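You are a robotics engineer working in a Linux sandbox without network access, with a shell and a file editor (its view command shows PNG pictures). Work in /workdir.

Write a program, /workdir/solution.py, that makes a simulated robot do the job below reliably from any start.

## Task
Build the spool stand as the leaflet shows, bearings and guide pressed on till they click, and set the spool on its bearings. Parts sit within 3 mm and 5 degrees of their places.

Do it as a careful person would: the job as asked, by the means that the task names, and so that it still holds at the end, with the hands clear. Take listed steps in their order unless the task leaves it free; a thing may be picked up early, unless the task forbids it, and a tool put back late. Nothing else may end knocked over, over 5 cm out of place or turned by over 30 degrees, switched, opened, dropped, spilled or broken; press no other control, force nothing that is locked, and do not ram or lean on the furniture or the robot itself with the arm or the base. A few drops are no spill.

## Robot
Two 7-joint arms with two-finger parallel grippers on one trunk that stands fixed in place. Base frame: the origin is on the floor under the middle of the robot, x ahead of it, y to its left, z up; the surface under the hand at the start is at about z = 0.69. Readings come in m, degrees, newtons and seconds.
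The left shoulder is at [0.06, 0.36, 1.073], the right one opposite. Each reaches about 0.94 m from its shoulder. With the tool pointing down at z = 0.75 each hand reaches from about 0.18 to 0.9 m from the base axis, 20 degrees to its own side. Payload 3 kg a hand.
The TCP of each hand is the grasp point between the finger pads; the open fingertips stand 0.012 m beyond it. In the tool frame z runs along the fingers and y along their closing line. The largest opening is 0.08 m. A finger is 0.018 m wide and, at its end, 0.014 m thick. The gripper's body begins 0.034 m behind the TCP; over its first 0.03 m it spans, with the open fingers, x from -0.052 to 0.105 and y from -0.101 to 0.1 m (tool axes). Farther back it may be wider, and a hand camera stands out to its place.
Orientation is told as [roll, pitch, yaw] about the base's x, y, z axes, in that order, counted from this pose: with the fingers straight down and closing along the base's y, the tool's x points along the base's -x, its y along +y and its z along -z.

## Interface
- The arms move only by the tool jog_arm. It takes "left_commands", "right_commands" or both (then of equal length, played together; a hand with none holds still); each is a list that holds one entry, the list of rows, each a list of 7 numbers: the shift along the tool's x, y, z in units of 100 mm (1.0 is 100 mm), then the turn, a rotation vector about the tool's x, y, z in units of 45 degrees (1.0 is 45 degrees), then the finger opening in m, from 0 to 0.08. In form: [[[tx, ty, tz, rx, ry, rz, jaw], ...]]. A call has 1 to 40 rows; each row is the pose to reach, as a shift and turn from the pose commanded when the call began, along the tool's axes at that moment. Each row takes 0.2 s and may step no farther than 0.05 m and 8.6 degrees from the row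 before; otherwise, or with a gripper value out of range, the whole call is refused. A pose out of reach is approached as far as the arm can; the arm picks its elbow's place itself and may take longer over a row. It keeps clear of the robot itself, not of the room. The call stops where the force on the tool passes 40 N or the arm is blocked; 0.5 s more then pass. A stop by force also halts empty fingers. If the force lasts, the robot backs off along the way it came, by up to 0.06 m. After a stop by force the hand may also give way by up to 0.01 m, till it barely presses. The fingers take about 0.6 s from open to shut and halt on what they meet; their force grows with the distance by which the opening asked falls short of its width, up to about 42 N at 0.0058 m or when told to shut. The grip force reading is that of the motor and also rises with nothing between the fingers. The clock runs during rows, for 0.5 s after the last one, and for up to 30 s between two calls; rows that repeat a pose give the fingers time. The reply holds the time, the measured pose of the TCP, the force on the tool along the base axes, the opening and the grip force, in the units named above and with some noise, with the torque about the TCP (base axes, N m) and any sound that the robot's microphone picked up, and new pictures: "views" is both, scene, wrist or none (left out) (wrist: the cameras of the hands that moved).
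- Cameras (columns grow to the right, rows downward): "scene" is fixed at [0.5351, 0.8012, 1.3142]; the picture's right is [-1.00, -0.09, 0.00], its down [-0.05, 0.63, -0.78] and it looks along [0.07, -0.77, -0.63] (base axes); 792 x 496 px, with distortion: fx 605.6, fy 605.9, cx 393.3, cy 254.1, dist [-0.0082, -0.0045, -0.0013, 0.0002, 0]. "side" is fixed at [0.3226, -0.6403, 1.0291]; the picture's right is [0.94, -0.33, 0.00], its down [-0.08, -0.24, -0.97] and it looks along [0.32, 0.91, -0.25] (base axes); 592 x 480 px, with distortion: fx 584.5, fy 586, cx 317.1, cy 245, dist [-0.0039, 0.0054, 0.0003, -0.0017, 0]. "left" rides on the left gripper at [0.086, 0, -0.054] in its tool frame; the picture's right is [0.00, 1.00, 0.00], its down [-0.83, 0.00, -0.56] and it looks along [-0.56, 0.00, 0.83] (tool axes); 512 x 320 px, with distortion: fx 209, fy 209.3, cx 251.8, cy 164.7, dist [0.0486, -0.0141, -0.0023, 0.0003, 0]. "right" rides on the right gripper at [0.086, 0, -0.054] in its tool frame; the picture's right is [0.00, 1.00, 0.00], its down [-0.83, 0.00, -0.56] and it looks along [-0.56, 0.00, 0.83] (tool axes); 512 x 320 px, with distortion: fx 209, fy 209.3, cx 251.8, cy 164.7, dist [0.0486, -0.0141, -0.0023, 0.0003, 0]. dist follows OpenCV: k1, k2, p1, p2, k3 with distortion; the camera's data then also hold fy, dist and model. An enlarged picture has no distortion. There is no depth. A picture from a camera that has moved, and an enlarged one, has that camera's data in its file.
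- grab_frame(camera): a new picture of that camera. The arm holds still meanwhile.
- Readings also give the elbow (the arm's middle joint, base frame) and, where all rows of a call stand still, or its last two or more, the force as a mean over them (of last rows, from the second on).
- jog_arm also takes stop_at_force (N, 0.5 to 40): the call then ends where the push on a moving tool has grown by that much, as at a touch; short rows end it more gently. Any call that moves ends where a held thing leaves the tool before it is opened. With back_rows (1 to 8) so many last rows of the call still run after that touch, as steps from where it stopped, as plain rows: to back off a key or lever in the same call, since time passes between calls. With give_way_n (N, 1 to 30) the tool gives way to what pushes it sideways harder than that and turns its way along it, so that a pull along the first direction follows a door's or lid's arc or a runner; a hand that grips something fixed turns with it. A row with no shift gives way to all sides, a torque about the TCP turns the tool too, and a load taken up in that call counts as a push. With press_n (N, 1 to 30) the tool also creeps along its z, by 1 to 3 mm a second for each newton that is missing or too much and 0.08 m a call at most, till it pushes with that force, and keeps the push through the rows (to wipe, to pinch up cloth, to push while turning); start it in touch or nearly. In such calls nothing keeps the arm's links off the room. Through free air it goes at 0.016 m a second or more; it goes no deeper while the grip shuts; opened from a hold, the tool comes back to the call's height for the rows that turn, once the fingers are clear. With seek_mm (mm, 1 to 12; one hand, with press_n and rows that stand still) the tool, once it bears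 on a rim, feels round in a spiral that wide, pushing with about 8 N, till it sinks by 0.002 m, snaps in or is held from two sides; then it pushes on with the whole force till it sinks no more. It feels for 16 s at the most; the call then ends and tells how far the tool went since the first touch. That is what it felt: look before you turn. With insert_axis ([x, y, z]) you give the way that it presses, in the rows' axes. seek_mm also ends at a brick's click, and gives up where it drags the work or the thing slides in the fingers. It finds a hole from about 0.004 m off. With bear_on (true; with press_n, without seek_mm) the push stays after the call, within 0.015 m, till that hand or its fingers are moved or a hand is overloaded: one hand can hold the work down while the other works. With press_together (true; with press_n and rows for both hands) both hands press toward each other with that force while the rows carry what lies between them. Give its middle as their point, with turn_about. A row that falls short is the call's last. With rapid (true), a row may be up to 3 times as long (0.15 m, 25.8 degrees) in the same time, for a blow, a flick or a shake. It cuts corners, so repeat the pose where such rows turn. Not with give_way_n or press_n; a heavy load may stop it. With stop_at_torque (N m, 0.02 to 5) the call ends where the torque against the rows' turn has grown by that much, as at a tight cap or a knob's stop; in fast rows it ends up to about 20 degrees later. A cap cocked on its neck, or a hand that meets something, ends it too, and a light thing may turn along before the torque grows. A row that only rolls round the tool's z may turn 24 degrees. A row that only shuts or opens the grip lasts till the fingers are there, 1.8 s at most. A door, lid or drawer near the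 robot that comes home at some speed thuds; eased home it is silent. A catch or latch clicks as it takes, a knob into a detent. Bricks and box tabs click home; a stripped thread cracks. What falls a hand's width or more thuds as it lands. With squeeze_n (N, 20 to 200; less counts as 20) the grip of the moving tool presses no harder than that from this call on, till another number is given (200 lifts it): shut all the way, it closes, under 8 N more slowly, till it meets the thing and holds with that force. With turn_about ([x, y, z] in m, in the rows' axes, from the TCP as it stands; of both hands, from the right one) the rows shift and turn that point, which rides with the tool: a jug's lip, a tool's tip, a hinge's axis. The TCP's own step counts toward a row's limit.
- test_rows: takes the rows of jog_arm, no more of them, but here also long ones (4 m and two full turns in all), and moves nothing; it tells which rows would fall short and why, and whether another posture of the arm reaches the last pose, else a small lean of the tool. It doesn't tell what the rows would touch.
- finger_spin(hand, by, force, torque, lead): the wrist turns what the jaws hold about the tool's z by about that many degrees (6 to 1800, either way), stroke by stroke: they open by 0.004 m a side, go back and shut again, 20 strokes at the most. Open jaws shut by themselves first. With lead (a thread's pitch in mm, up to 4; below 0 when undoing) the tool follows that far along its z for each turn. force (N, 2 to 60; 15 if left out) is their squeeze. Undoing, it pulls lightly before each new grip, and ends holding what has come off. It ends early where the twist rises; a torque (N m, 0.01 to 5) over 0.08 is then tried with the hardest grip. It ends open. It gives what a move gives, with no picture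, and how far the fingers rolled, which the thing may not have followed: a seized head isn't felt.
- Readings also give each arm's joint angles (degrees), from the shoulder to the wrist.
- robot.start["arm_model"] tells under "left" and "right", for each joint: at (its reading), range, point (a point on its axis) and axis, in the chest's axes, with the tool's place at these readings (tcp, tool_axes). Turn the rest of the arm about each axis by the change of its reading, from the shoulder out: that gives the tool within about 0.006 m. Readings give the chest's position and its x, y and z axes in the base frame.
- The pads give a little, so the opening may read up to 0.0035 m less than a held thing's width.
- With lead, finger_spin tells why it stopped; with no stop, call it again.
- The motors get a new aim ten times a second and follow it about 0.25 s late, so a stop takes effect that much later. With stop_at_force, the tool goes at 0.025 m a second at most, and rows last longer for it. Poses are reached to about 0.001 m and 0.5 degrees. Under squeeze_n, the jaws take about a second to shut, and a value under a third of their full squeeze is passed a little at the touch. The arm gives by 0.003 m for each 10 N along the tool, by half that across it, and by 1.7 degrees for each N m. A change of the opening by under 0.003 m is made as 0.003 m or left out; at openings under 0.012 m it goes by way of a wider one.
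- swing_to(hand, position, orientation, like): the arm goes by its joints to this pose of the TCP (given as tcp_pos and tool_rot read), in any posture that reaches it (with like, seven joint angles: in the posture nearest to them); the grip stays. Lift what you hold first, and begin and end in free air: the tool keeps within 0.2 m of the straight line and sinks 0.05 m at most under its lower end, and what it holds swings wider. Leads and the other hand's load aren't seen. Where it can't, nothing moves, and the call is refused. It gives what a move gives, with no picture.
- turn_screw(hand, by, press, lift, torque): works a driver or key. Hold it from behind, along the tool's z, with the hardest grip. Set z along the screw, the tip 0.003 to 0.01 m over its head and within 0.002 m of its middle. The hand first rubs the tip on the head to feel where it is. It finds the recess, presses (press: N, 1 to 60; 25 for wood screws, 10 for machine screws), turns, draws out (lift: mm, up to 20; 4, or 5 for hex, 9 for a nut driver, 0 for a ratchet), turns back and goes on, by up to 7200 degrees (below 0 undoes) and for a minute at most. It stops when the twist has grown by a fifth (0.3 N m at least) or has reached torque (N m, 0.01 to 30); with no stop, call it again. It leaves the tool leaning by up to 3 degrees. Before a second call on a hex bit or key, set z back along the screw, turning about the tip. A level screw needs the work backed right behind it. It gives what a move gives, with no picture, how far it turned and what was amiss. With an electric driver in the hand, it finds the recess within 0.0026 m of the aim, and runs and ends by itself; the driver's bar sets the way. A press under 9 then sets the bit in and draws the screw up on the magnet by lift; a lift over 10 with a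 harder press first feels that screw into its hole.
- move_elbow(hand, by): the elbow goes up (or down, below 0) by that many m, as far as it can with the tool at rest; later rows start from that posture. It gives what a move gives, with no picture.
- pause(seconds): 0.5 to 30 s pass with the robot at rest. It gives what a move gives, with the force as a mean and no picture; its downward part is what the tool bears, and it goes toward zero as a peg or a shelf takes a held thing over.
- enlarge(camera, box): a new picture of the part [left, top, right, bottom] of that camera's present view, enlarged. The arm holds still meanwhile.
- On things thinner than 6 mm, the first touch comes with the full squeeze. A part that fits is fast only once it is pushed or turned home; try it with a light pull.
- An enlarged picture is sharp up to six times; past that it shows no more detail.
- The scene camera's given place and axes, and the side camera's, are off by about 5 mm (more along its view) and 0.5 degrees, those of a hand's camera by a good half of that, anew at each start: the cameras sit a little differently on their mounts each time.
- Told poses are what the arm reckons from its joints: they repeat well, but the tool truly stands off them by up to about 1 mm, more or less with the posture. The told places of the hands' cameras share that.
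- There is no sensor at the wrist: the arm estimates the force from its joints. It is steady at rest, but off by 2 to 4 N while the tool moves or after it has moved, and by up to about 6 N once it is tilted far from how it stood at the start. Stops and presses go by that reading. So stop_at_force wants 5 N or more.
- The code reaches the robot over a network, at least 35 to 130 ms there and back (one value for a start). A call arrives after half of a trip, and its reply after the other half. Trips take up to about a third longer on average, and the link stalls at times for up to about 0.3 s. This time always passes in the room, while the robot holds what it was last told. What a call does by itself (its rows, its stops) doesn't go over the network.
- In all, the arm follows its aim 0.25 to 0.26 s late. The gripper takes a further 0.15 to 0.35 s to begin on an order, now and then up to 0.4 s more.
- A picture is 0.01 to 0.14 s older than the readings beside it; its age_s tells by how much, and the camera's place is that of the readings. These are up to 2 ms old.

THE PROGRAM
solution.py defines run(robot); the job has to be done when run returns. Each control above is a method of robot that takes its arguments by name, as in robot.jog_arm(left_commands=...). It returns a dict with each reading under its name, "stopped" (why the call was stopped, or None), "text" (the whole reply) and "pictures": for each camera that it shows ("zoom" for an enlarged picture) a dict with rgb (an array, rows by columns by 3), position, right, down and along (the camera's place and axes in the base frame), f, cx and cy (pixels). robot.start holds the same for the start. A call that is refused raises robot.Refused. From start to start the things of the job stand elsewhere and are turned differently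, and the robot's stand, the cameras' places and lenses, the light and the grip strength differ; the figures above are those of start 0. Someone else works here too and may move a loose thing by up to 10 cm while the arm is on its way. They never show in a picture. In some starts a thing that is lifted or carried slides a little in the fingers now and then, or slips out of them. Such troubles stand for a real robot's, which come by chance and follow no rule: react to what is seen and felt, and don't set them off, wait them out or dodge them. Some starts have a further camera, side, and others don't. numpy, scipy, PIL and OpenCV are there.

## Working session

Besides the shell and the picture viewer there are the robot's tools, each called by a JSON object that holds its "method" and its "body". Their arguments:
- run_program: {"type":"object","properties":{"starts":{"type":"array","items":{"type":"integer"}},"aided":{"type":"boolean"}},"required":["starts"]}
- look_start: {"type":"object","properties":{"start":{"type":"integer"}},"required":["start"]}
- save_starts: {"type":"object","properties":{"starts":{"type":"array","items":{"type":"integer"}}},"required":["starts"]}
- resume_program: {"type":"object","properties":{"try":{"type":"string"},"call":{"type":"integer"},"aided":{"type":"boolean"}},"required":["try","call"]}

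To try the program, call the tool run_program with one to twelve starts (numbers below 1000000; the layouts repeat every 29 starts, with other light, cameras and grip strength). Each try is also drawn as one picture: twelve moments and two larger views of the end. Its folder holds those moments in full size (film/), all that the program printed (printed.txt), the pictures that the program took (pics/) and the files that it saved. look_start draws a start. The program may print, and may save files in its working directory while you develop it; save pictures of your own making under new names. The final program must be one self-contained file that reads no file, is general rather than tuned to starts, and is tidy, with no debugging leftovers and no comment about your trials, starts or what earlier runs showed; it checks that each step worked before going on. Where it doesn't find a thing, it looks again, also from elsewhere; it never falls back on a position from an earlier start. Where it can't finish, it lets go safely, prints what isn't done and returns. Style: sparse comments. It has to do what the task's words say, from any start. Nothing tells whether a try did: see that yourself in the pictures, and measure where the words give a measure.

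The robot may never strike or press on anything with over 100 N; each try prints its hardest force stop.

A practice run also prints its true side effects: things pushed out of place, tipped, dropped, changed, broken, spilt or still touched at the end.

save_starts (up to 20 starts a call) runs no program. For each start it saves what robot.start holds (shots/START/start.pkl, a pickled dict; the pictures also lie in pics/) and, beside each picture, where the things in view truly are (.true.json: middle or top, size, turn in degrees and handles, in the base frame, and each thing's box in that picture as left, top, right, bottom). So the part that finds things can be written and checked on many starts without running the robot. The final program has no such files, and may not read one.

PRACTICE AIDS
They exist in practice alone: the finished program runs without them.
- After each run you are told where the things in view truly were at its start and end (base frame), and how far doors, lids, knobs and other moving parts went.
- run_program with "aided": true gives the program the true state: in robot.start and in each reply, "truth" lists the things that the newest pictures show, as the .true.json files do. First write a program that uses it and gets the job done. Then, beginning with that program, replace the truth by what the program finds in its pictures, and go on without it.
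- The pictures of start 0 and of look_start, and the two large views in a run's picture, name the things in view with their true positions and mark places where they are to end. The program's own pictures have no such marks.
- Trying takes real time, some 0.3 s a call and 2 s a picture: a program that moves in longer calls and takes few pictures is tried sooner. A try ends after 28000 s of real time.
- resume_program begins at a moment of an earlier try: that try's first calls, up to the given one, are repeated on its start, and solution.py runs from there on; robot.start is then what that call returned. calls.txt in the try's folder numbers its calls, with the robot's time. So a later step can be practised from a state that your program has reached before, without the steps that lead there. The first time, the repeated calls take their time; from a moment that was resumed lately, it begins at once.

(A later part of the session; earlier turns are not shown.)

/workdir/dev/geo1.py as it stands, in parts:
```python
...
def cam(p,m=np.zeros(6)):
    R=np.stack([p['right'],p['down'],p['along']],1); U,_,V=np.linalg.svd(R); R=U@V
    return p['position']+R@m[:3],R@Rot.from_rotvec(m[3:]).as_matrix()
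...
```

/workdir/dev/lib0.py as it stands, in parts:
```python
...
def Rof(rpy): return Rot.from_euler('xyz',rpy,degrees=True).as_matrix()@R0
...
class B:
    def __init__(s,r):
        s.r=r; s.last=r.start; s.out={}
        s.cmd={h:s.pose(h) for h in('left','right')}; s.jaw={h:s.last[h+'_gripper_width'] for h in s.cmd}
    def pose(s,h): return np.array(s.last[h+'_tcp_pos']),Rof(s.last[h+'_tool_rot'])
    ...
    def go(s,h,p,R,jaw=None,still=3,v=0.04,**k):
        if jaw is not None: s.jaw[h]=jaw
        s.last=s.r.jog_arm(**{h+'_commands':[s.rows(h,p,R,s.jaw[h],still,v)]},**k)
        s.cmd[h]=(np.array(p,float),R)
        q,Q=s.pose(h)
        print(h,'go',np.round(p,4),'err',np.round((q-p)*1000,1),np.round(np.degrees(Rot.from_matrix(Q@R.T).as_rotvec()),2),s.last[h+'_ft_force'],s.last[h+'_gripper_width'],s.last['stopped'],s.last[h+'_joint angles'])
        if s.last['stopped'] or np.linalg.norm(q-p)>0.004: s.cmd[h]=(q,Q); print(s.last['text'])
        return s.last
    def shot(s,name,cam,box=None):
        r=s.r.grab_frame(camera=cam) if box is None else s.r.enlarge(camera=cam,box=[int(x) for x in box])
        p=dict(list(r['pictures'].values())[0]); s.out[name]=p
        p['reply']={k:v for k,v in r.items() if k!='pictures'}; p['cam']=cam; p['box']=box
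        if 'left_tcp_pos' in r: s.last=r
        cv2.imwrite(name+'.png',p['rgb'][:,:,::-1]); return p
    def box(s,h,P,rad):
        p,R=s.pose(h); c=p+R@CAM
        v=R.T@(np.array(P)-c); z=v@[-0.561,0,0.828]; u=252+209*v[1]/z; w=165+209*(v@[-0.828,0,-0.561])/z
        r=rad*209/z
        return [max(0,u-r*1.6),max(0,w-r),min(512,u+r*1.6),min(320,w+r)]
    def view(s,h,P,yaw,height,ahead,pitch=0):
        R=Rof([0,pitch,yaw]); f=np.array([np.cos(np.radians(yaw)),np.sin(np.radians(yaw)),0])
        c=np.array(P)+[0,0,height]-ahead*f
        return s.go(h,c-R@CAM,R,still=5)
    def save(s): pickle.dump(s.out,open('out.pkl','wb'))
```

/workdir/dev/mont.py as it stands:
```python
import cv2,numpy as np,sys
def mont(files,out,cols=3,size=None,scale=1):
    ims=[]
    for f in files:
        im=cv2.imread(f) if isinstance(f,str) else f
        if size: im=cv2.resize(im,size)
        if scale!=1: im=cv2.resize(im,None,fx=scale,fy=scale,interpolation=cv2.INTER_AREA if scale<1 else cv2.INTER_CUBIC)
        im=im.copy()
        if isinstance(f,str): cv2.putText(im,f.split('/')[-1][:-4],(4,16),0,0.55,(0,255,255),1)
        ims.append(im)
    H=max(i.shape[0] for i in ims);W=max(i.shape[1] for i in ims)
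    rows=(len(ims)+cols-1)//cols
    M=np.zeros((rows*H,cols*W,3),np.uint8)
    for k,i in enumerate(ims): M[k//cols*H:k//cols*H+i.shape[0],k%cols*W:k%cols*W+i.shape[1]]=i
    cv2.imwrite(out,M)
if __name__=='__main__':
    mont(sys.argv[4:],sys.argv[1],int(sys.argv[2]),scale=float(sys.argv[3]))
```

View /workdir/pics/a.png

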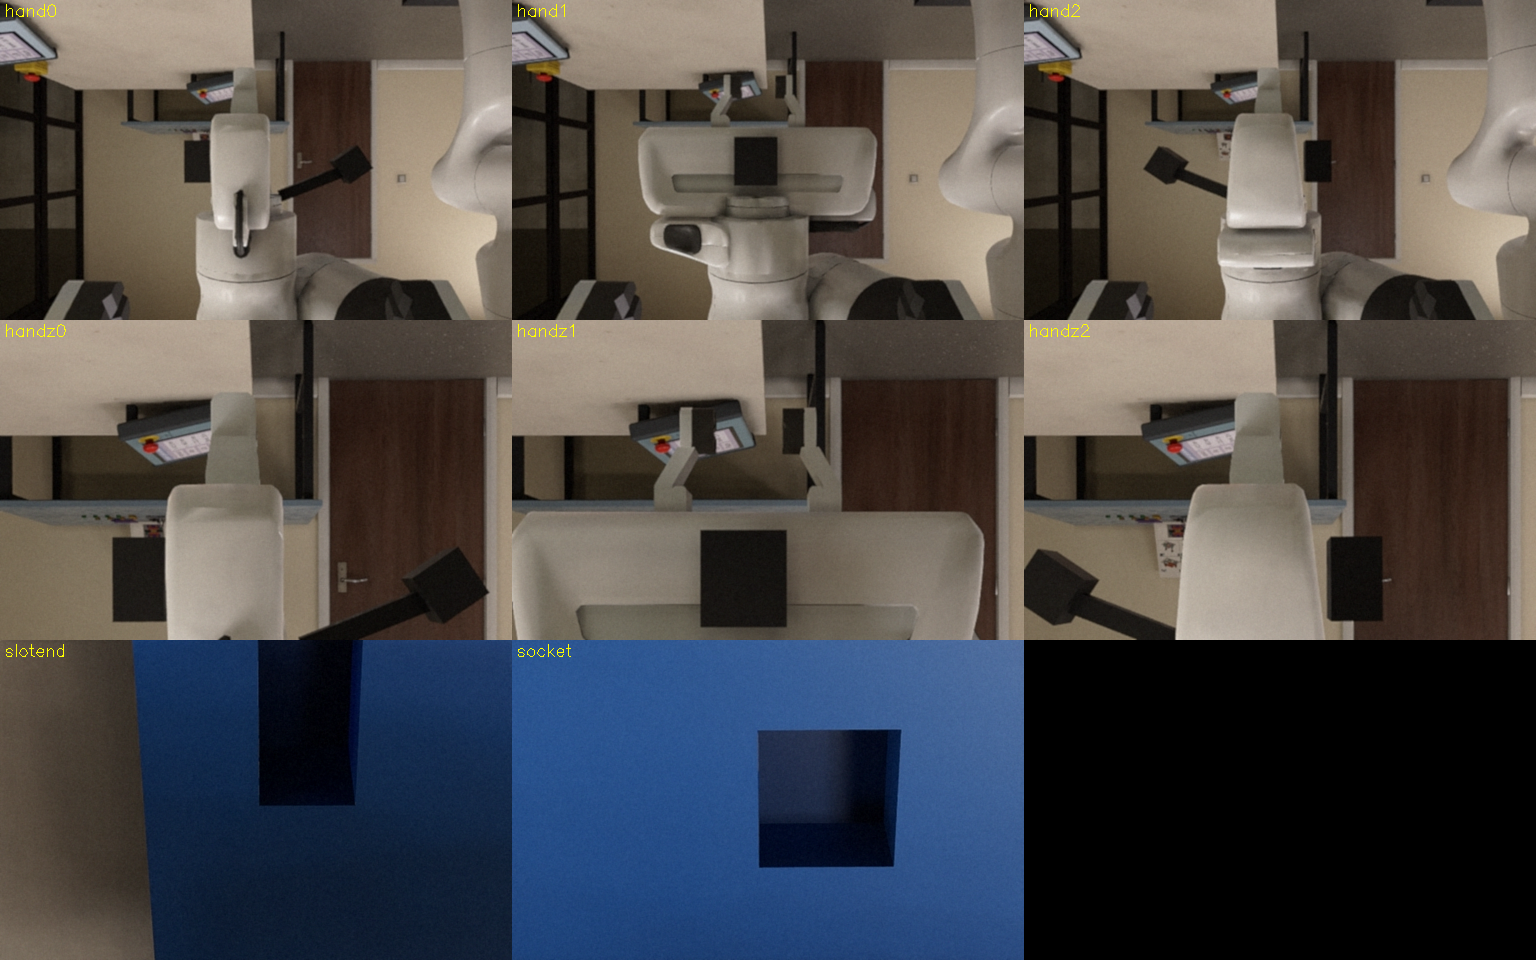

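View /workdir/pics/b.png

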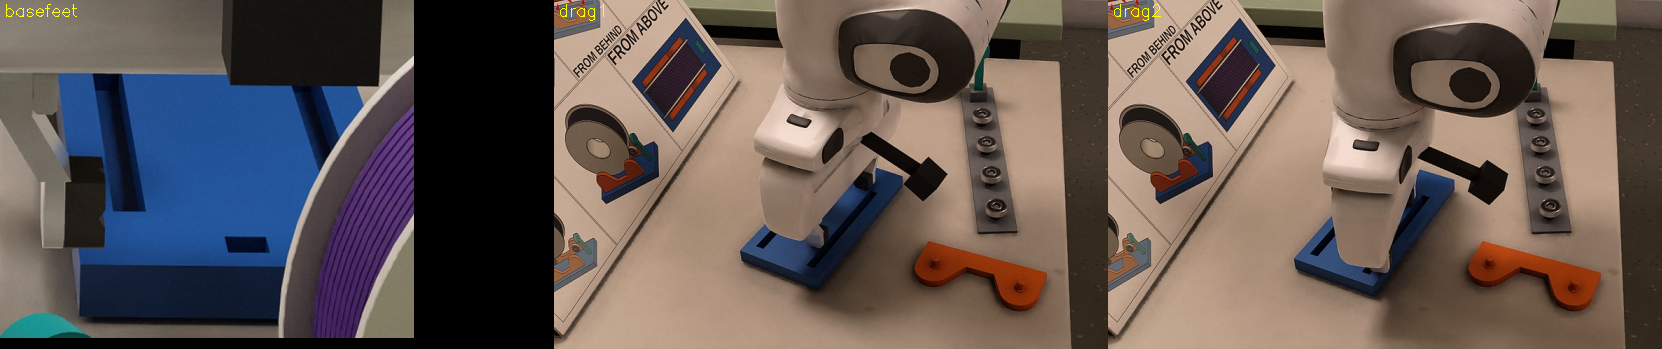

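```bash
cd /workdir; cat dev/lib0.py > solution.py; cat >> solution.py <<'E'
def run(robot):
    b=B(robot)
    T={t['name']:t for t in robot.start['truth']}
    P=np.array(T['stand base']['centre'])+[0,0,0.008]
    b.out['T']=robot.start['truth']
    def rec(name,h,box):
        r=robot.pause(seconds=0.5); b.last=r
        p=b.shot(name,h,box); p['read']={k:v for k,v in r.items() if k not in('pictures','truth')}
    for h,o,sg in(('left','right',1),('right','left',-1)):
        b.go(o,[0.45,-0.4*sg,1.0],Rof([0,0,0]))
        b.go(h,[0.6,0.1*sg,0.95],Rof([0,0,0]))
        for i,(yaw,H,a,pi) in enumerate([(0,0.2,0.12,0),(0,0.2,0.22,-25),(-60*sg,0.24,0.1,0),(-110*sg,0.24,0.08,-10),(50*sg,0.24,0.12,0),(0,0.3,0.14,10)]):
            b.view(h,P,yaw,H,a,pi); rec(f'{h}_base{i}',h,b.box(h,P,0.085))
        b.go(h,[0.6,0.1*sg,0.95],Rof([0,0,0]))
        for j in (0.08,0.04,0.0):
            b.go(h,*b.cmd[h],jaw=j,still=6)
            rec(f'{h}_fing{int(j*1000)}',h,[120,170,390,320] if j>0.05 else [170,200,340,306])
        b.go(h,*b.cmd[h],jaw=0.08,still=4)
    h='left'
    b.go('right',[0.45,-0.4,1.0],Rof([0,0,0]))
    R=Rof([0,0,0]); p=P+[-0.03,0,0.2]
    b.go(h,p,R)
    for d in ([0,0,0],[0,0,0],[.3,0,0],[.3,0,0],[.3,0,0],[0,.3,0],[0,.3,0],[0,.3,0],[-1,0,0],[0,-1,0],[0,0,-10],[0,0,0],[0,0,-10],[0,0,0],[0,0,-2],[0,0,-2],[0,0,-2]):
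        p=p+np.array(d)/1000; b.go(h,p,R,still=1)
    b.save()
E
```

```text
(no output)
```

{"method": "run_program", "body": {"starts": [6,10,16], "aided": true}}

```text
start 6: the program ran to its end; ended at 122 s after 81 calls; force stops 0; side effects: none; picture: runs/006_start6/film.png
truly, at the start (base frame, m): stand base middle [0.711, 0.027, 0.698], turned -171.0 degrees; side frame middle [0.507, 0.163, 0.699], turned -105.0 degrees; side frame middle [0.662, 0.179, 0.699], turned 18.0 degrees; sample spool middle [0.697, -0.184, 0.766], turned -27.0 degrees; ball bearing middle [0.556, 0.021, 0.705], turned -89.0 degrees; ball bearing middle [0.557, -0.032, 0.705], turned -89.0 degrees; ball bearing middle [0.558, -0.085, 0.705], turned -89.0 degrees; ball bearing middle [0.559, -0.138, 0.705], turned -89.0 degrees; filament guide middle [0.56, -0.191, 0.733], turned -89.0 degrees; spool cradle middle [0.697, -0.184, 0.698], turned -27.0 degrees; peg board middle [0.558, -0.085, 0.699], turned -89.0 degrees
truly, at the end (base frame, m): stand base middle [0.711, 0.027, 0.698], turned -171.0 degrees; side frame middle [0.507, 0.163, 0.699], turned -105.0 degrees; side frame middle [0.662, 0.179, 0.699], turned 18.0 degrees; sample spool middle [0.697, -0.184, 0.766], turned -27.0 degrees; ball bearing middle [0.556, 0.021, 0.705], turned -89.0 degrees; ball bearing middle [0.557, -0.032, 0.705], turned -89.0 degrees; ball bearing middle [0.558, -0.085, 0.705], turned -89.0 degrees; ball bearing middle [0.559, -0.138, 0.705], turned -89.0 degrees; filament guide middle [0.56, -0.191, 0.733], turned -89.0 degrees; peg board middle [0.558, -0.085, 0.699], turned -89.0 degrees; leaflet middle [0.92, -0.022, 0.823], turned -90.0 degrees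; spool cradle middle [0.697, -0.184, 0.698], turned -27.0 degrees
e [2.4, -21.9, -8.5, 152.8, -4.1, 48.9, -2.8]
left go [0.681 0.027 0.906] err [-0.1 -0.1  0. ] [0.  0.  0.1] [0.4, -0.5, -0.5] 0.0796 None [22.2, 37.8, 7.4, 88.5, -5.6, 54.0, 31.5]
left go [0.681 0.027 0.906] err [-0.2  0.1  0.1] [0.  0.  0.1] [0.4, -0.5, -0.4] 0.0796 None [22.2, 37.8, 7.4, 88.6, -5.6, 54.0, 31.5]
left go [0.681 0.027 0.906] err [-0.1  0.1  0. ] [0.  0.  0.1] [0.4, -0.5, -0.4] 0.0796 None [22.2, 37.8, 7.4, 88.6, -5.6, 54.0, 31.5]
left go [0.6813 0.027  0.906 ] err [-0.4  0.1  0. ] [0.  0.  0.1] [0.4, -0.5, -0.5] 0.0796 None [22.2, 37.8, 7.4, 88.6, -5.6, 54.0, 31.5]
left go [0.6816 0.027  0.906 ] err [ 0.3 -0.3 -0.1] [0.  0.  0.1] [0.8, 0.5, 0.1] 0.0796 None [22.2, 38.0, 7.4, 88.2, -5.6, 54.2, 31.4]
left go [0.6819 0.027  0.906 ] err [ 0.  -0.3  0.1] [0.  0.  0.1] [0.8, 0.5, 0.2] 0.0796 None [22.2, 38.0, 7.4, 88.3, -5.6, 54.1, 31.4]
left go [0.6819 0.0273 0.906 ] err [0.3 0.3 0.1] [0.  0.  0.1] [0.1, 0.4, 0.0] 0.0796 None [22.2, 38.0, 7.4, 88.3, -5.6, 54.1, 31.4]
left go [0.6819 0.0276 0.906 ] err [ 0.3 -0.   0. ] [0.  0.  0.1] [0.0, 0.4, 0.0] 0.0796 None [22.2, 38.0, 7.4, 88.3, -5.6, 54.1, 31.4]
left go [0.6819 0.0279 0.906 ] err [ 0.3 -0.3  0. ] [0.  0.  0.1] [0.0, 0.4, 0.0] 0.0796 None [22.2, 38.0, 7.4, 88.3, -5.6, 54.1, 31.4]
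left go [0.6809 0.0279 0.906 ] err [ 0.5 -0.   0.3] [0.  0.  0.1] [-0.3, 0.0, 0.0] 0.0796 None [22.2, 37.8, 7.4, 88.6, -5.6, 54.0, 31.4]
left go [0.6809 0.0269 0.906 ] err [ 0.1 -0.1  0.1] [0.  0.  0.1] [0.2, 0.3, 0.0] 0.0796 None [22.2, 37.8, 7.4, 88.5, -5.6, 54.0, 31.5]
left go [0.6809 0.0269 0.896 ] err [ 0.1 -0.   0.9] [0.  0.  0.1] [0.4, 0.8, -0.5] 0.0796 None [22.3, 38.6, 7.3, 88.7, -5.7, 53.1, 31.5]
left go [0.6809 0.0269 0.896 ] err [ 0.1 -0.   0.7] [0.  0.  0.1] [0.4, 0.7, -0.6] 0.0796 None [22.3, 38.6, 7.3, 88.7, -5.7, 53.1, 31.5]
left go [0.6809 0.0269 0.886 ] err [ 0.3 -0.4  0.4] [0.  0.  0.1] [0.1, 0.0, -1.1] 0.0796 None [22.4, 39.5, 7.2, 88.8, -5.8, 52.1, 31.6]
left go [0.6809 0.0269 0.886 ] err [ 0.3 -0.3  0.5] [0.  0.  0.1] [0.0, -0.1, -1.1] 0.0796 None [22.4, 39.5, 7.2, 88.8, -5.8, 52.1, 31.6]
left go [0.6809 0.0269 0.884 ] err [ 0.3 -0.1  0.2] [0.  0.  0.1] [1.1, 0.6, -0.1] 0.0796 None [22.4, 39.7, 7.2, 88.8, -5.8, 51.9, 31.6]
left go [0.6809 0.0269 0.882 ] err [ 0.2 -0.3  0.3] [0.  0.  0.1] [0.8, 0.7, -1.4] 0.0796 None [22.4, 39.9, 7.1, 88.8, -5.9, 51.7, 31.6]
left go [0.6809 0.0269 0.88  ] err [ 0.2 -0.1  0.3] [0.  0.  0.1] [1.9, -0.2, -0.2] 0.0796 None [22.4, 40.1, 7.1, 88.8, -5.9, 51.5, 31.6]

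start 10: the program ran to its end; ended at 119 s after 81 calls; force stops 0; side effects: none; picture: runs/006_start10/film.png
truly, at the start (base frame, m): stand base middle [0.736, 0.056, 0.698], turned 10.0 degrees; side frame middle [0.591, 0.372, 0.699], turned 46.0 degrees; side frame middle [0.672, 0.22, 0.699], turned 155.0 degrees; sample spool middle [0.779, -0.057, 0.766], turned -8.0 degrees; ball bearing middle [0.581, 0.096, 0.705], turned -90.0 degrees; ball bearing middle [0.581, 0.043, 0.705], turned -90.0 degrees; ball bearing middle [0.58, -0.01, 0.705], turned -90.0 degrees; ball bearing middle [0.58, -0.063, 0.705], turned -90.0 degrees; filament guide middle [0.58, -0.116, 0.733], turned -90.0 degrees; peg board middle [0.58, -0.01, 0.699], turned -90.0 degrees; spool cradle middle [0.779, -0.057, 0.698], turned -8.0 degrees
truly, at the end (base frame, m): stand base middle [0.736, 0.056, 0.698], turned 10.0 degrees; side frame middle [0.591, 0.372, 0.699], turned 46.0 degrees; side frame middle [0.672, 0.22, 0.699], turned 155.0 degrees; sample spool middle [0.779, -0.057, 0.766], turned -8.0 degrees; ball bearing middle [0.581, 0.096, 0.705], turned -90.0 degrees; ball bearing middle [0.581, 0.043, 0.705], turned -90.0 degrees; ball bearing middle [0.58, -0.01, 0.705], turned -90.0 degrees; ball bearing middle [0.58, -0.063, 0.705], turned -90.0 degrees; filament guide middle [0.58, -0.116, 0.733], turned -90.0 degrees; spool cradle middle [0.779, -0.057, 0.698], turned -8.0 degrees; peg board middle [0.58, -0.01, 0.699], turned -90.0 degrees; leaflet middle [1.007, 0.134, 0.823], turned -102.0 degrees
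-2.8]
left go [0.706 0.056 0.906] err [0. 0. 0.] [-0.1  0.  -0.1] [0.3, 0.2, 2.0] 0.0798 None [18.3, 39.6, 8.7, 85.7, -6.6, 55.2, 28.7]
left go [0.706 0.056 0.906] err [ 0.  -0.1  0.1] [-0.1  0.  -0.1] [0.4, 0.1, 2.2] 0.0798 None [18.3, 39.6, 8.7, 85.7, -6.6, 55.1, 28.8]
left go [0.706 0.056 0.906] err [ 0.  -0.1  0.1] [-0.1  0.  -0.1] [0.4, 0.2, 2.2] 0.0798 None [18.3, 39.6, 8.7, 85.7, -6.6, 55.1, 28.8]
left go [0.7063 0.056  0.906 ] err [-0.3 -0.1  0.1] [-0.1  0.  -0.1] [0.4, 0.1, 2.1] 0.0798 None [18.3, 39.6, 8.7, 85.7, -6.6, 55.1, 28.8]
left go [0.7066 0.056  0.906 ] err [-0.6 -0.1  0.1] [-0.1  0.  -0.1] [0.4, 0.1, 2.1] 0.0798 None [18.3, 39.6, 8.7, 85.7, -6.6, 55.1, 28.8]
left go [0.7069 0.056  0.906 ] err [ 0.   0.1 -0.2] [-0.1  0.  -0.1] [0.0, -0.5, 2.1] 0.0798 None [18.3, 39.8, 8.7, 85.4, -6.6, 55.3, 28.7]
left go [0.7069 0.0563 0.906 ] err [ 0.  -0.3 -0.1] [-0.1  0.  -0.1] [0.0, -0.6, 2.1] 0.0798 None [18.3, 39.7, 8.7, 85.4, -6.6, 55.3, 28.7]
left go [0.7069 0.0566 0.906 ] err [ 0.  -0.6 -0.1] [-0.1  0.  -0.1] [0.0, -0.6, 2.1] 0.0798 None [18.3, 39.7, 8.7, 85.4, -6.6, 55.3, 28.7]
left go [0.7069 0.0569 0.906 ] err [-0.1  0.1  0. ] [-0.1  0.  -0.1] [-0.1, -0.8, 2.1] 0.0798 None [18.2, 39.6, 8.7, 85.6, -6.6, 55.2, 28.6]
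left go [0.7059 0.0569 0.906 ] err [-0.1 -0.1  0. ] [-0.1  0.  -0.1] [0.9, -0.6, 2.0] 0.0798 None [18.2, 39.5, 8.7, 85.9, -6.6, 55.1, 28.7]
left go [0.7059 0.0559 0.906 ] err [ 0.1 -0.2 -0.1] [-0.1  0.  -0.1] [0.7, -0.4, 1.9] 0.0798 None [18.3, 39.6, 8.7, 85.7, -6.6, 55.2, 28.8]
left go [0.7059 0.0559 0.896 ] err [-0.1 -0.4  0.8] [-0.1  0.  -0.1] [0.4, 0.7, 1.7] 0.0798 None [18.4, 40.4, 8.6, 85.8, -6.7, 54.2, 28.8]
left go [0.7059 0.0559 0.896 ] err [-0.1 -0.4  0.7] [-0.1  0.  -0.1] [0.4, 0.6, 1.7] 0.0798 None [18.4, 40.4, 8.6, 85.8, -6.7, 54.2, 28.8]
left go [0.7059 0.0559 0.886 ] err [ 0.2 -0.1  0.3] [-0.1  0.  -0.1] [0.8, 1.5, 2.2] 0.0798 None [18.4, 41.2, 8.5, 86.0, -6.9, 53.2, 28.9]
left go [0.7059 0.0559 0.886 ] err [ 0.3 -0.   0.5] [-0.1  0.  -0.1] [0.8, 1.6, 2.2] 0.0798 None [18.4, 41.2, 8.5, 86.0, -6.8, 53.2, 28.9]
left go [0.7059 0.0559 0.884 ] err [ 0.1 -0.1  0.1] [-0.1  0.  -0.1] [1.0, 0.8, 2.6] 0.0798 None [18.4, 41.4, 8.5, 86.0, -6.9, 53.0, 28.9]
left go [0.7059 0.0559 0.882 ] err [ 0.1 -0.1  0.4] [-0.1  0.  -0.1] [1.3, 1.4, 2.0] 0.0798 None [18.5, 41.6, 8.4, 86.0, -6.9, 52.8, 28.9]
left go [0.7059 0.0559 0.88  ] err [ 0.1 -0.2  0.1] [-0.1  0.  -0.1] [0.9, 1.9, 2.3] 0.0798 None [18.5, 41.8, 8.4, 86.0, -6.9, 52.6, 28.9]

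start 16: the program crashed; ended at 0 s after 1 calls; force stops 0; side effects: none; picture: runs/006_start16/film.png
truly, at the start (base frame, m): stand base middle [0.731, 0.044, 0.698], turned 22.0 degrees; side frame middle [0.587, 0.303, 0.699], turned 114.0 degrees; side frame middle [0.724, 0.253, 0.699], turned -80.0 degrees; sample spool middle [0.766, -0.084, 0.766], turned -4.0 degrees; ball bearing middle [0.599, 0.161, 0.705], turned -97.0 degrees; ball bearing middle [0.593, 0.108, 0.705], turned -97.0 degrees; ball bearing middle [0.587, 0.056, 0.705], turned -97.0 degrees; ball bearing middle [0.581, 0.003, 0.705], turned -97.0 degrees; filament guide middle [0.575, -0.05, 0.733], turned -97.0 degrees; spool cradle middle [0.766, -0.084, 0.698], turned -4.0 degrees; peg board middle [0.587, 0.056, 0.699], turned -97.0 degrees
truly, at the end (base frame, m): stand base middle [0.731, 0.044, 0.698], turned 22.0 degrees; side frame middle [0.587, 0.303, 0.699], turned 114.0 degrees; side frame middle [0.724, 0.253, 0.699], turned -80.0 degrees; sample spool middle [0.766, -0.084, 0.766], turned -4.0 degrees; ball bearing middle [0.599, 0.161, 0.705], turned -97.0 degrees; ball bearing middle [0.593, 0.108, 0.705], turned -97.0 degrees; ball bearing middle [0.587, 0.056, 0.705], turned -97.0 degrees; ball bearing middle [0.581, 0.003, 0.705], turned -97.0 degrees; filament guide middle [0.575, -0.05, 0.733], turned -97.0 degrees; spool cradle middle [0.766, -0.084, 0.698], turned -4.0 degrees; peg board middle [0.587, 0.056, 0.699], turned -97.0 degrees
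Traceback (most recent call last):
  File "solution.py", line 50, in run
    b.go(o,[0.45,-0.4*sg,1.0],Rof([0,0,0]))
    ~~~~^^^^^^^^^^^^^^^^^^^^^^^^^^^^^^^^^^^
  File "solution.py", line 19, in go
    s.last=s.r.jog_arm(**{h+'_commands':[s.rows(h,p,R,s.jaw[h],still,v)]},**k)
           ~~~~~~~~~~~^^^^^^^^^^^^^^^^^^^^^^^^^^^^^^^^^^^^^^^^^^^^^^^^^^^^^^^^
Refused: 0.0802 is not a number from 0 to 0.08
```

```bash
cd /workdir; cat > dev/col.py <<'E'
import pickle,numpy as np,cv2,json,glob
np.set_printoptions(precision=2,suppress=True,linewidth=170)
from mont import mont
ims=[]
for s in range(29):
    d=pickle.load(open(f'shots/{s}/start.pkl','rb'))
    for h in('left','right'):
        if (s+(h=='left'))%2==0 and s<24: ims.append(d['pictures'][h]['rgb'][:,:,::-1])
mont(ims,'pics/a.png',4,scale=0.8)
from geo1 import cam,Rof
for run in('006_start6','006_start10'):
    O=pickle.load(open(f'runs/{run}/out.pkl','rb'))
    for n,p in O.items():
        if n=='T':continue
        h=p['cam'];r=p['read'];R=Rof(r[h+'_tool_rot']);c,Rc=cam(p)
        print(n,R.T@(c-r[h+'_tcp_pos'])*1000,(R.T@Rc)[:,2].round(4).tolist(),r[h+'_gripper_width'])
mont([f'runs/{r}/{h}_fing{j}.png' for r in('006_start6','006_start10') for h in('left','right') for j in(80,40,0)],'pics/b.png',3)
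E
python3 dev/col.py
```

```text
left_base0 [ 86.1  -0.6 -53.6] [-0.562, -0.0001, 0.8271] 0.0799
left_base1 [ 86.38  -0.26 -53.74] [-0.5623, -0.0018, 0.827] 0.0799
left_base2 [ 85.36  -0.26 -53.3 ] [-0.5618, 0.0001, 0.8273] 0.0799
left_base3 [ 85.74   0.42 -53.4 ] [-0.5629, -0.0003, 0.8266] 0.0799
left_base4 [ 87.02  -0.58 -53.5 ] [-0.5624, 0.0004, 0.8268] 0.0799
left_base5 [ 86.28  -0.64 -53.6 ] [-0.5614, 0.0003, 0.8276] 0.0799
left_fing80 [ 85.99  -0.74 -53.6 ] [-0.5613, 0.0001, 0.8276] 0.0799
left_fing40 [ 85.99  -0.74 -53.6 ] [-0.5613, 0.0001, 0.8276] 0.0401
left_fing0 [ 85.99  -0.74 -53.6 ] [-0.5613, 0.0001, 0.8276] 0.0
right_base0 [ 87.1  -0.6 -54.8] [-0.562, -0.0001, 0.8272] 0.0799
right_base1 [ 86.95  -0.64 -55.08] [-0.5624, -0.0001, 0.8268] 0.0799
right_base2 [ 87.51   0.57 -54.6 ] [-0.5618, 0.0011, 0.8273] 0.0799
right_base3 [ 86.58   1.27 -54.53] [-0.5627, -0.0005, 0.8267] 0.0799
right_base4 [ 86.25  -1.65 -55.15] [-0.5623, -0.0002, 0.8269] 0.0799
right_base5 [ 87.27  -0.73 -54.71] [-0.5625, -0.0004, 0.8268] 0.0799
right_fing80 [ 87.21  -0.85 -54.55] [-0.5614, -0.0008, 0.8276] 0.0799
right_fing40 [ 87.21  -0.95 -54.65] [-0.5615, -0.0008, 0.8275] 0.0401
right_fing0 [ 87.2   -1.1  -54.65] [-0.5615, 0.0002, 0.8275] 0.0
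left_base0 [ 86.69  -0.05 -53.25] [-0.5615, -0.002, 0.8275] 0.08
left_base1 [ 87.31  -0.27 -53.82] [-0.5612, -0.0, 0.8277] 0.08
left_base2 [ 86.4  -0.7 -53.3] [-0.5637, -0.0008, 0.826] 0.08
left_base3 [ 85.77  -0.7  -53.17] [-0.5637, 0.0009, 0.826] 0.08
left_base4 [ 86.77   0.25 -53.65] [-0.5598, -0.0003, 0.8286] 0.08
left_base5 [ 86.57  -0.1  -53.41] [-0.5612, -0.001, 0.8277] 0.08
left_fing80 [ 86.6   -0.14 -53.3 ] [-0.5616, -0.0014, 0.8274] 0.08
left_fing40 [ 86.5   -0.04 -53.3 ] [-0.5616, -0.0014, 0.8274] 0.04
left_fing0 [ 86.5   -0.04 -53.3 ] [-0.5616, -0.0014, 0.8274] 0.0
right_base0 [ 87.3   0.2 -54.8] [-0.5609, -0.0014, 0.8279] 0.08
right_base1 [ 87.04   0.46 -55.35] [-0.5614, 0.0004, 0.8275] 0.08
right_base2 [ 86.33   1.15 -54.85] [-0.5597, 0.0011, 0.8287] 0.08
right_base3 [ 85.24   0.94 -54.76] [-0.5606, 0.0014, 0.8281] 0.08
right_base4 [ 87.32  -0.62 -54.55] [-0.5623, -0.0018, 0.8269] 0.08
right_base5 [ 87.18   0.53 -54.22] [-0.5617, -0.002, 0.8274] 0.08
right_fing80 [ 87.39   0.7  -54.44] [-0.5619, -0.0017, 0.8272] 0.08
right_fing40 [ 87.39   0.7  -54.44] [-0.5619, -0.0017, 0.8272] 0.04
right_fing0 [ 87.39   0.8  -54.44] [-0.5619, -0.0017, 0.8272] 0.0
```

View /workdir/pics/a.png

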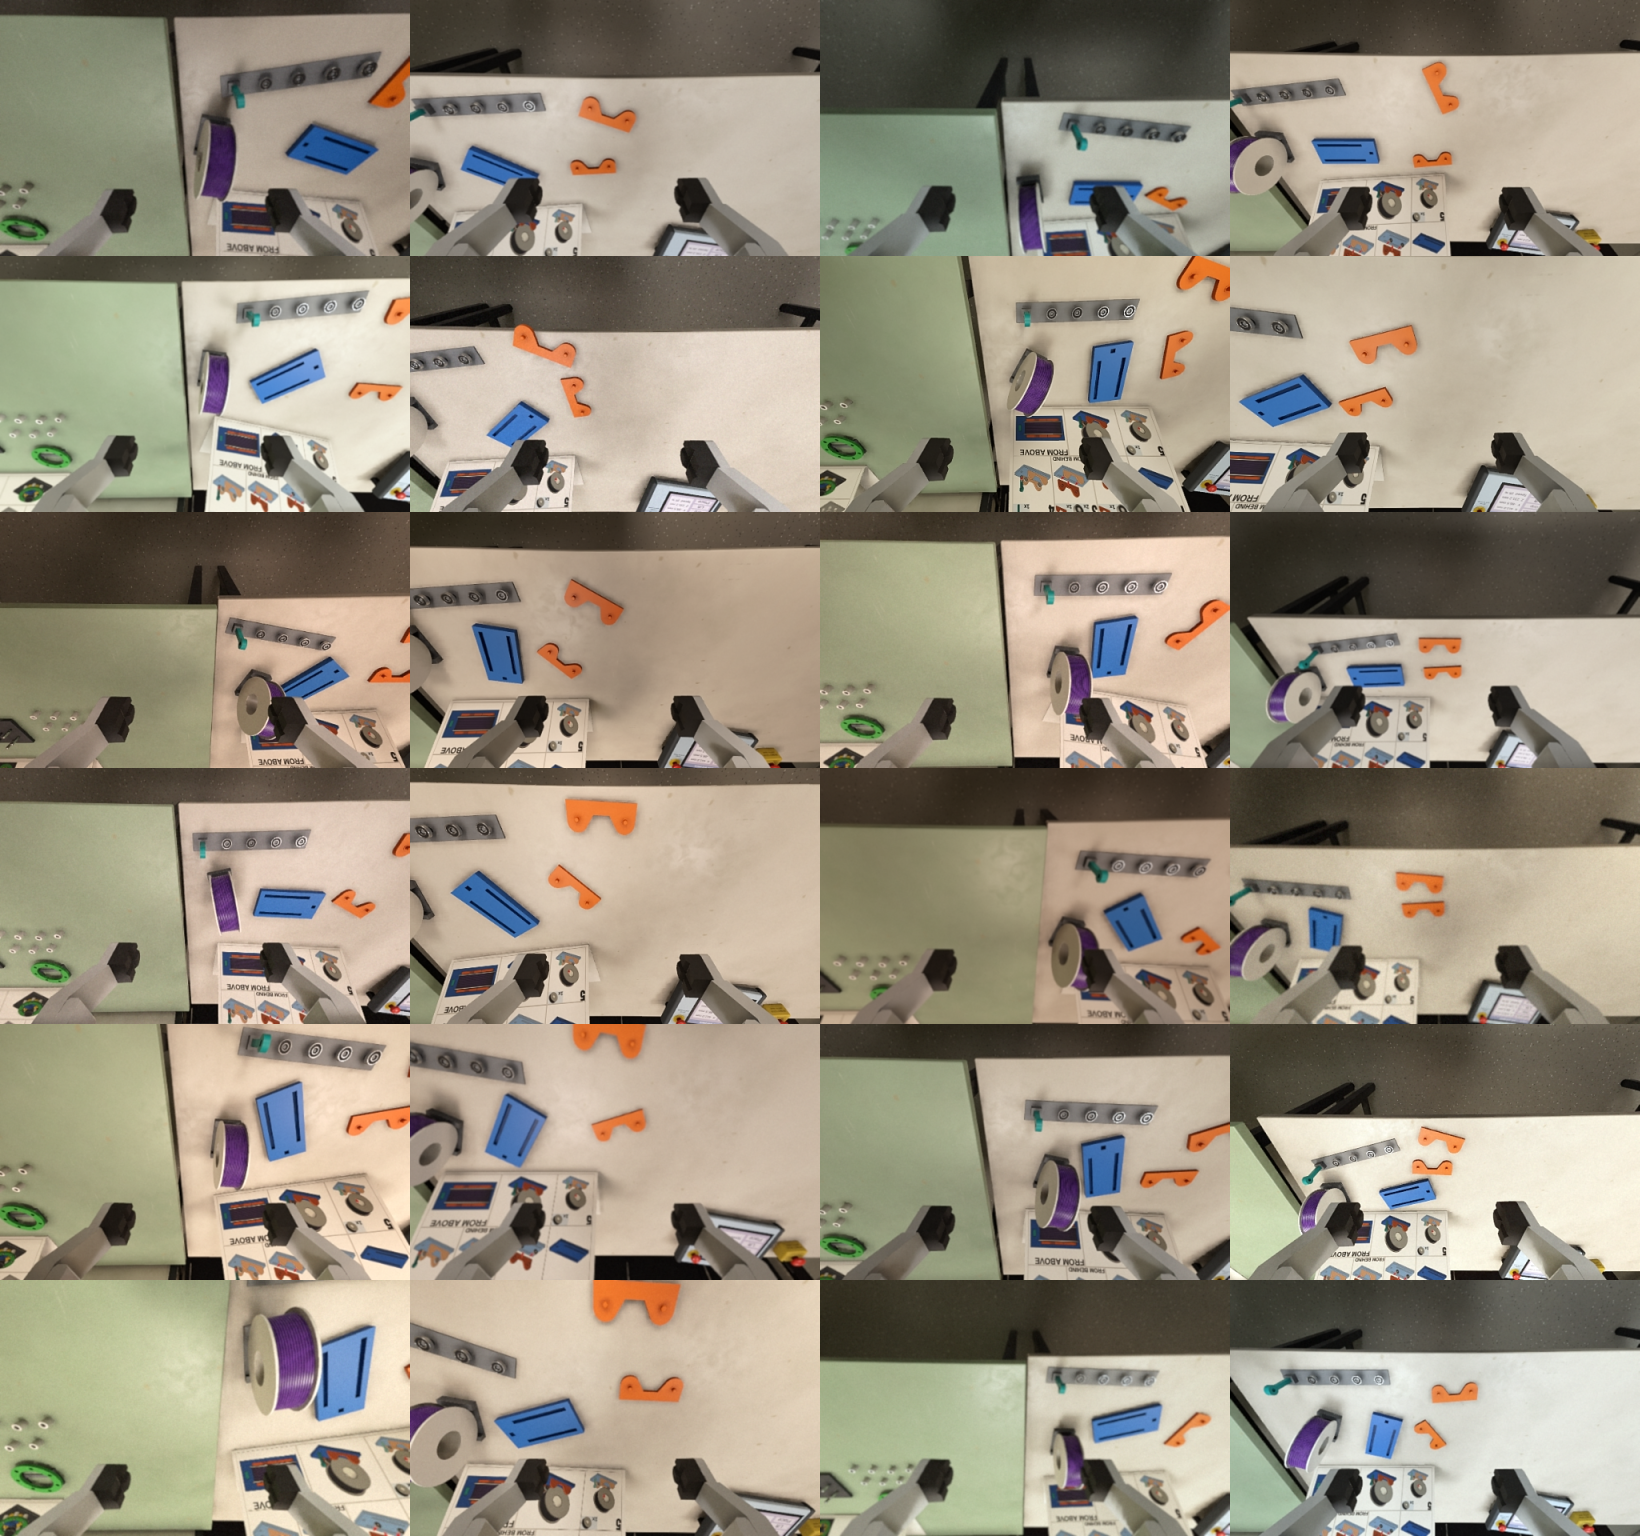

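```bash
cd /workdir; sed -i "s/s.jaw={h:s.last\[h+'_gripper_width'\] for h in s.cmd}/s.jaw={h:min(0.08,s.last[h+'_gripper_width']) for h in s.cmd}/" dev/lib0.py; cat dev/lib0.py > solution.py; cat >> solution.py <<'E'
def u(a): return np.array([np.cos(np.radians(a)),np.sin(np.radians(a)),0])
def run(robot):
    b=B(robot); h='left'
    def base():
        r=robot.enlarge(camera='scene',box=[150,100,600,480]); t=[t for t in r['truth'] if 'base' in t['name']][0]; print('BASE',t['centre'],t['yaw']); return np.array(t['centre']),t['yaw']
    def push(mid,face,o,d,dist,lean,flip=0):
        # mid: midpoint of the finger fronts, face: heading they face
        f=u(face); R=Rot.from_rotvec(np.cross([0,0,1],f)*np.radians(lean)).as_matrix()@Rof([0,0,face+flip])
        front=0.009*(f*np.cos(np.radians(lean))+[0,0,-np.sin(np.radians(lean))])+R[:,2]*0.012
        p=np.r_[mid[:2],0.694]-f*0.012*np.tan(np.radians(lean))-front-u(d)*0.006
        b.go(h,[*p[:2],0.8],R,jaw=o); b.go(h,p,R,v=0.02)
        b.go(h,p+u(d)*(dist+0.006),R,v=0.01)
        p=p+u(d)*(dist+0.002); b.go(h,p,R,still=0); b.go(h,p+[0,0,0.1],R,still=0)
    b.go('right',[0.45,-0.4,1.0],Rof([0,0,0]))
    b.go(h,[0.6,0.15,0.9],Rof([0,0,50]))
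    c,y=base()
    push(c+u(y)*0.084,y+180,0.05,90,0.06,0)
    c,y=base()
    ex,ey=u(y),u(y+90)
    A=c+ex*0.084+ey*(0.043-0.0566); Bp=c+ex*(0.084-0.0566)+ey*0.043
    b.go(h,[0.7,0.15,0.85],Rof([0,0,-50]))
    push((A+Bp)/2,y+225,0.08,85,0.07,25,-180)
    c,y=base()
    push(c+u(y+90)*0.043,y+270,0.08,y+270-20,0.05,25,-180)
    c,y=base()
E
```

```text
(no output)
```

{"method": "run_program", "body": {"starts": [0], "aided": true}}

```text
start 0: the program ran to its end; ended at 38 s after 22 calls; force stops 0; side effects: none; picture: runs/007_start0/film.png
truly, at the start (base frame, m): stand base middle [0.706, 0.13, 0.698], turned -111.0 degrees; side frame middle [0.541, 0.195, 0.699], turned -16.0 degrees; side frame middle [0.603, 0.361, 0.699], turned 157.0 degrees; sample spool middle [0.668, -0.139, 0.766], turned -11.0 degrees; ball bearing middle [0.527, 0.108, 0.705], turned -82.0 degrees; ball bearing middle [0.534, 0.056, 0.705], turned -82.0 degrees; ball bearing middle [0.541, 0.003, 0.705], turned -82.0 degrees; ball bearing middle [0.548, -0.049, 0.705], turned -82.0 degrees; filament guide middle [0.555, -0.102, 0.733], turned -82.0 degrees; spool cradle middle [0.668, -0.139, 0.698], turned -11.0 degrees; peg board middle [0.541, 0.003, 0.699], turned -82.0 degrees
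truly, at the end (base frame, m): stand base middle [0.684, 0.288, 0.698], turned -112.0 degrees; side frame middle [0.541, 0.195, 0.699], turned -16.0 degrees; side frame middle [0.602, 0.362, 0.699], turned 157.0 degrees; sample spool middle [0.668, -0.139, 0.766], turned -11.0 degrees; ball bearing middle [0.527, 0.108, 0.705], turned -82.0 degrees; ball bearing middle [0.534, 0.056, 0.705], turned -82.0 degrees; ball bearing middle [0.541, 0.003, 0.705], turned -82.0 degrees; ball bearing middle [0.548, -0.049, 0.705], turned -82.0 degrees; filament guide middle [0.555, -0.102, 0.733], turned -82.0 degrees; leaflet middle [0.969, 0.079, 0.823], turned -97.0 degrees; peg board middle [0.541, 0.003, 0.699], turned -82.0 degrees; roller middle [0.765, -0.539, 0.749], turned -90.0 degrees; spool cradle middle [0.668, -0.139, 0.698], turned -11.0 degrees
 0.01 -0.1 ] [-0.2, 0.0, 1.2] 0.08 None [11.4, 19.1, 10.1, 120.7, -5.3, 40.7, 74.9]
BASE [0.706, 0.13, 0.698] -111.0
left go [0.6727 0.0372 0.8   ] err [ 0.  -0.6 -0.3] [ 0.04  0.09 -0.2 ] [0.1, 0.0, 0.3] 0.0499 None [23.3, 46.0, 5.3, 91.5, -5.6, 42.8, 99.9]
left go [0.6727 0.0372 0.706 ] err [ 0.2  0.3 -0.1] [ 0.   0.  -0.1] [0.3, -0.1, -0.1] 0.0499 None [24.3, 57.6, 4.0, 86.2, -5.7, 36.5, 99.9]
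left go [0.6727 0.1032 0.706 ] err [ 0.2  0.1 -0.2] [ 0.   0.  -0.1] [-0.3, -0.1, 0.4] 0.0499 None [19.4, 53.5, 3.5, 94.5, -5.4, 32.1, 94.8]
left go [0.6727 0.0992 0.706 ] err [-0.3 -0.2  0.2] [ 0.09 -0.04 -0.1 ] [-1.1, 1.2, -0.9] 0.0499 None [19.8, 53.7, 3.5, 94.2, -5.3, 32.3, 95.2]
left go [0.6727 0.0992 0.806 ] err [-0.3  0.2 -0.1] [ 0.   0.  -0.2] [0.2, 0.3, 0.1] 0.0499 None [18.1, 41.2, 5.4, 99.4, -5.6, 39.6, 95.3]
BASE [0.715, 0.188, 0.698] -111.0
left go [0.7  0.15 0.85] err [0.  0.5 0.1] [0.01 0.14 0.  ] [-1.3, -0.8, 0.0] 0.0499 None [-6.1, 41.6, 27.8, 97.0, -24.8, 47.8, -17.3]
left go [0.7118 0.1168 0.8   ] err [ 0.4  0.2 -0.1] [0.18 0.08 0.1 ] [-1.0, 0.6, 0.0] 0.08 None [-18.4, 53.3, 38.4, 103.0, -24.8, 19.6, -39.6]
left go [0.7118 0.1168 0.7087] err [-0.6 -0.   0.2] [0.18 0.08 0.1 ] [-0.4, -1.7, -0.5] 0.08 None [-13.4, 64.0, 32.5, 96.7, -26.8, 14.0, -40.9]
left go [0.7184 0.1925 0.7087] err [-0.3 -0.   0.7] [0.18 0.08 0.2 ] [-1.9, -1.9, 3.3] 0.08 None [-22.8, 63.6, 34.8, 99.4, -27.0, 15.7, -47.9]
left go [0.718  0.1885 0.7087] err [-0.5  0.3 -0.2] [0.27 0.12 0.2 ] [-1.9, -0.5, -0.6] 0.08 None [-22.3, 63.7, 34.6, 99.3, -27.0, 15.4, -47.5]
left go [0.718  0.1885 0.8087] err [-0.6 -0.  -0.6] [0.31 0.04 0.24] [-1.2, -0.3, -1.0] 0.08 None [-28.9, 52.7, 42.5, 106.0, -26.5, 21.9, -44.6]
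BASE [0.721, 0.257, 0.698] -112.0
left go [0.7734 0.2336 0.8   ] err [-0.5  0.1 -0.1] [-0.24 -0.12 -0.08] [-0.8, 1.4, 1.2] 0.08 None [-6.1, 47.7, 15.3, 101.3, -18.5, 8.5, -2.4]
left go [0.7734 0.2336 0.7087] err [-0.6  0.5 -0.5] [-0.24 -0.12  0.02] [-1.4, -0.1, 1.0] 0.08 None [-2.9, 60.0, 11.5, 94.0, -19.0, 3.0, -2.4]
left go [0.7318 0.2711 0.7087] err [ 0.4 -0.2  0.8] [-0.24 -0.12  0.02] [-0.2, -1.0, 3.2] 0.08 None [-6.8, 55.1, 11.1, 105.4, -20.4, -3.2, -3.5]
left go [0.7347 0.2684 0.7087] err [-0.2  0.5 -0.5] [-0.21 -0.03  0.02] [-2.0, -0.7, 1.5] 0.08 None [-6.5, 55.5, 11.1, 104.6, -20.3, -2.8, -3.5]
left go [0.7347 0.2684 0.8087] err [-0.3  0.2 -0.6] [-0.24 -0.12 -0.08] [-1.3, 1.1, 0.2] 0.08 None [-11.4, 41.8, 16.8, 112.1, -19.3, 4.1, -4.1]
BASE [0.684, 0.288, 0.698] -112.0
```

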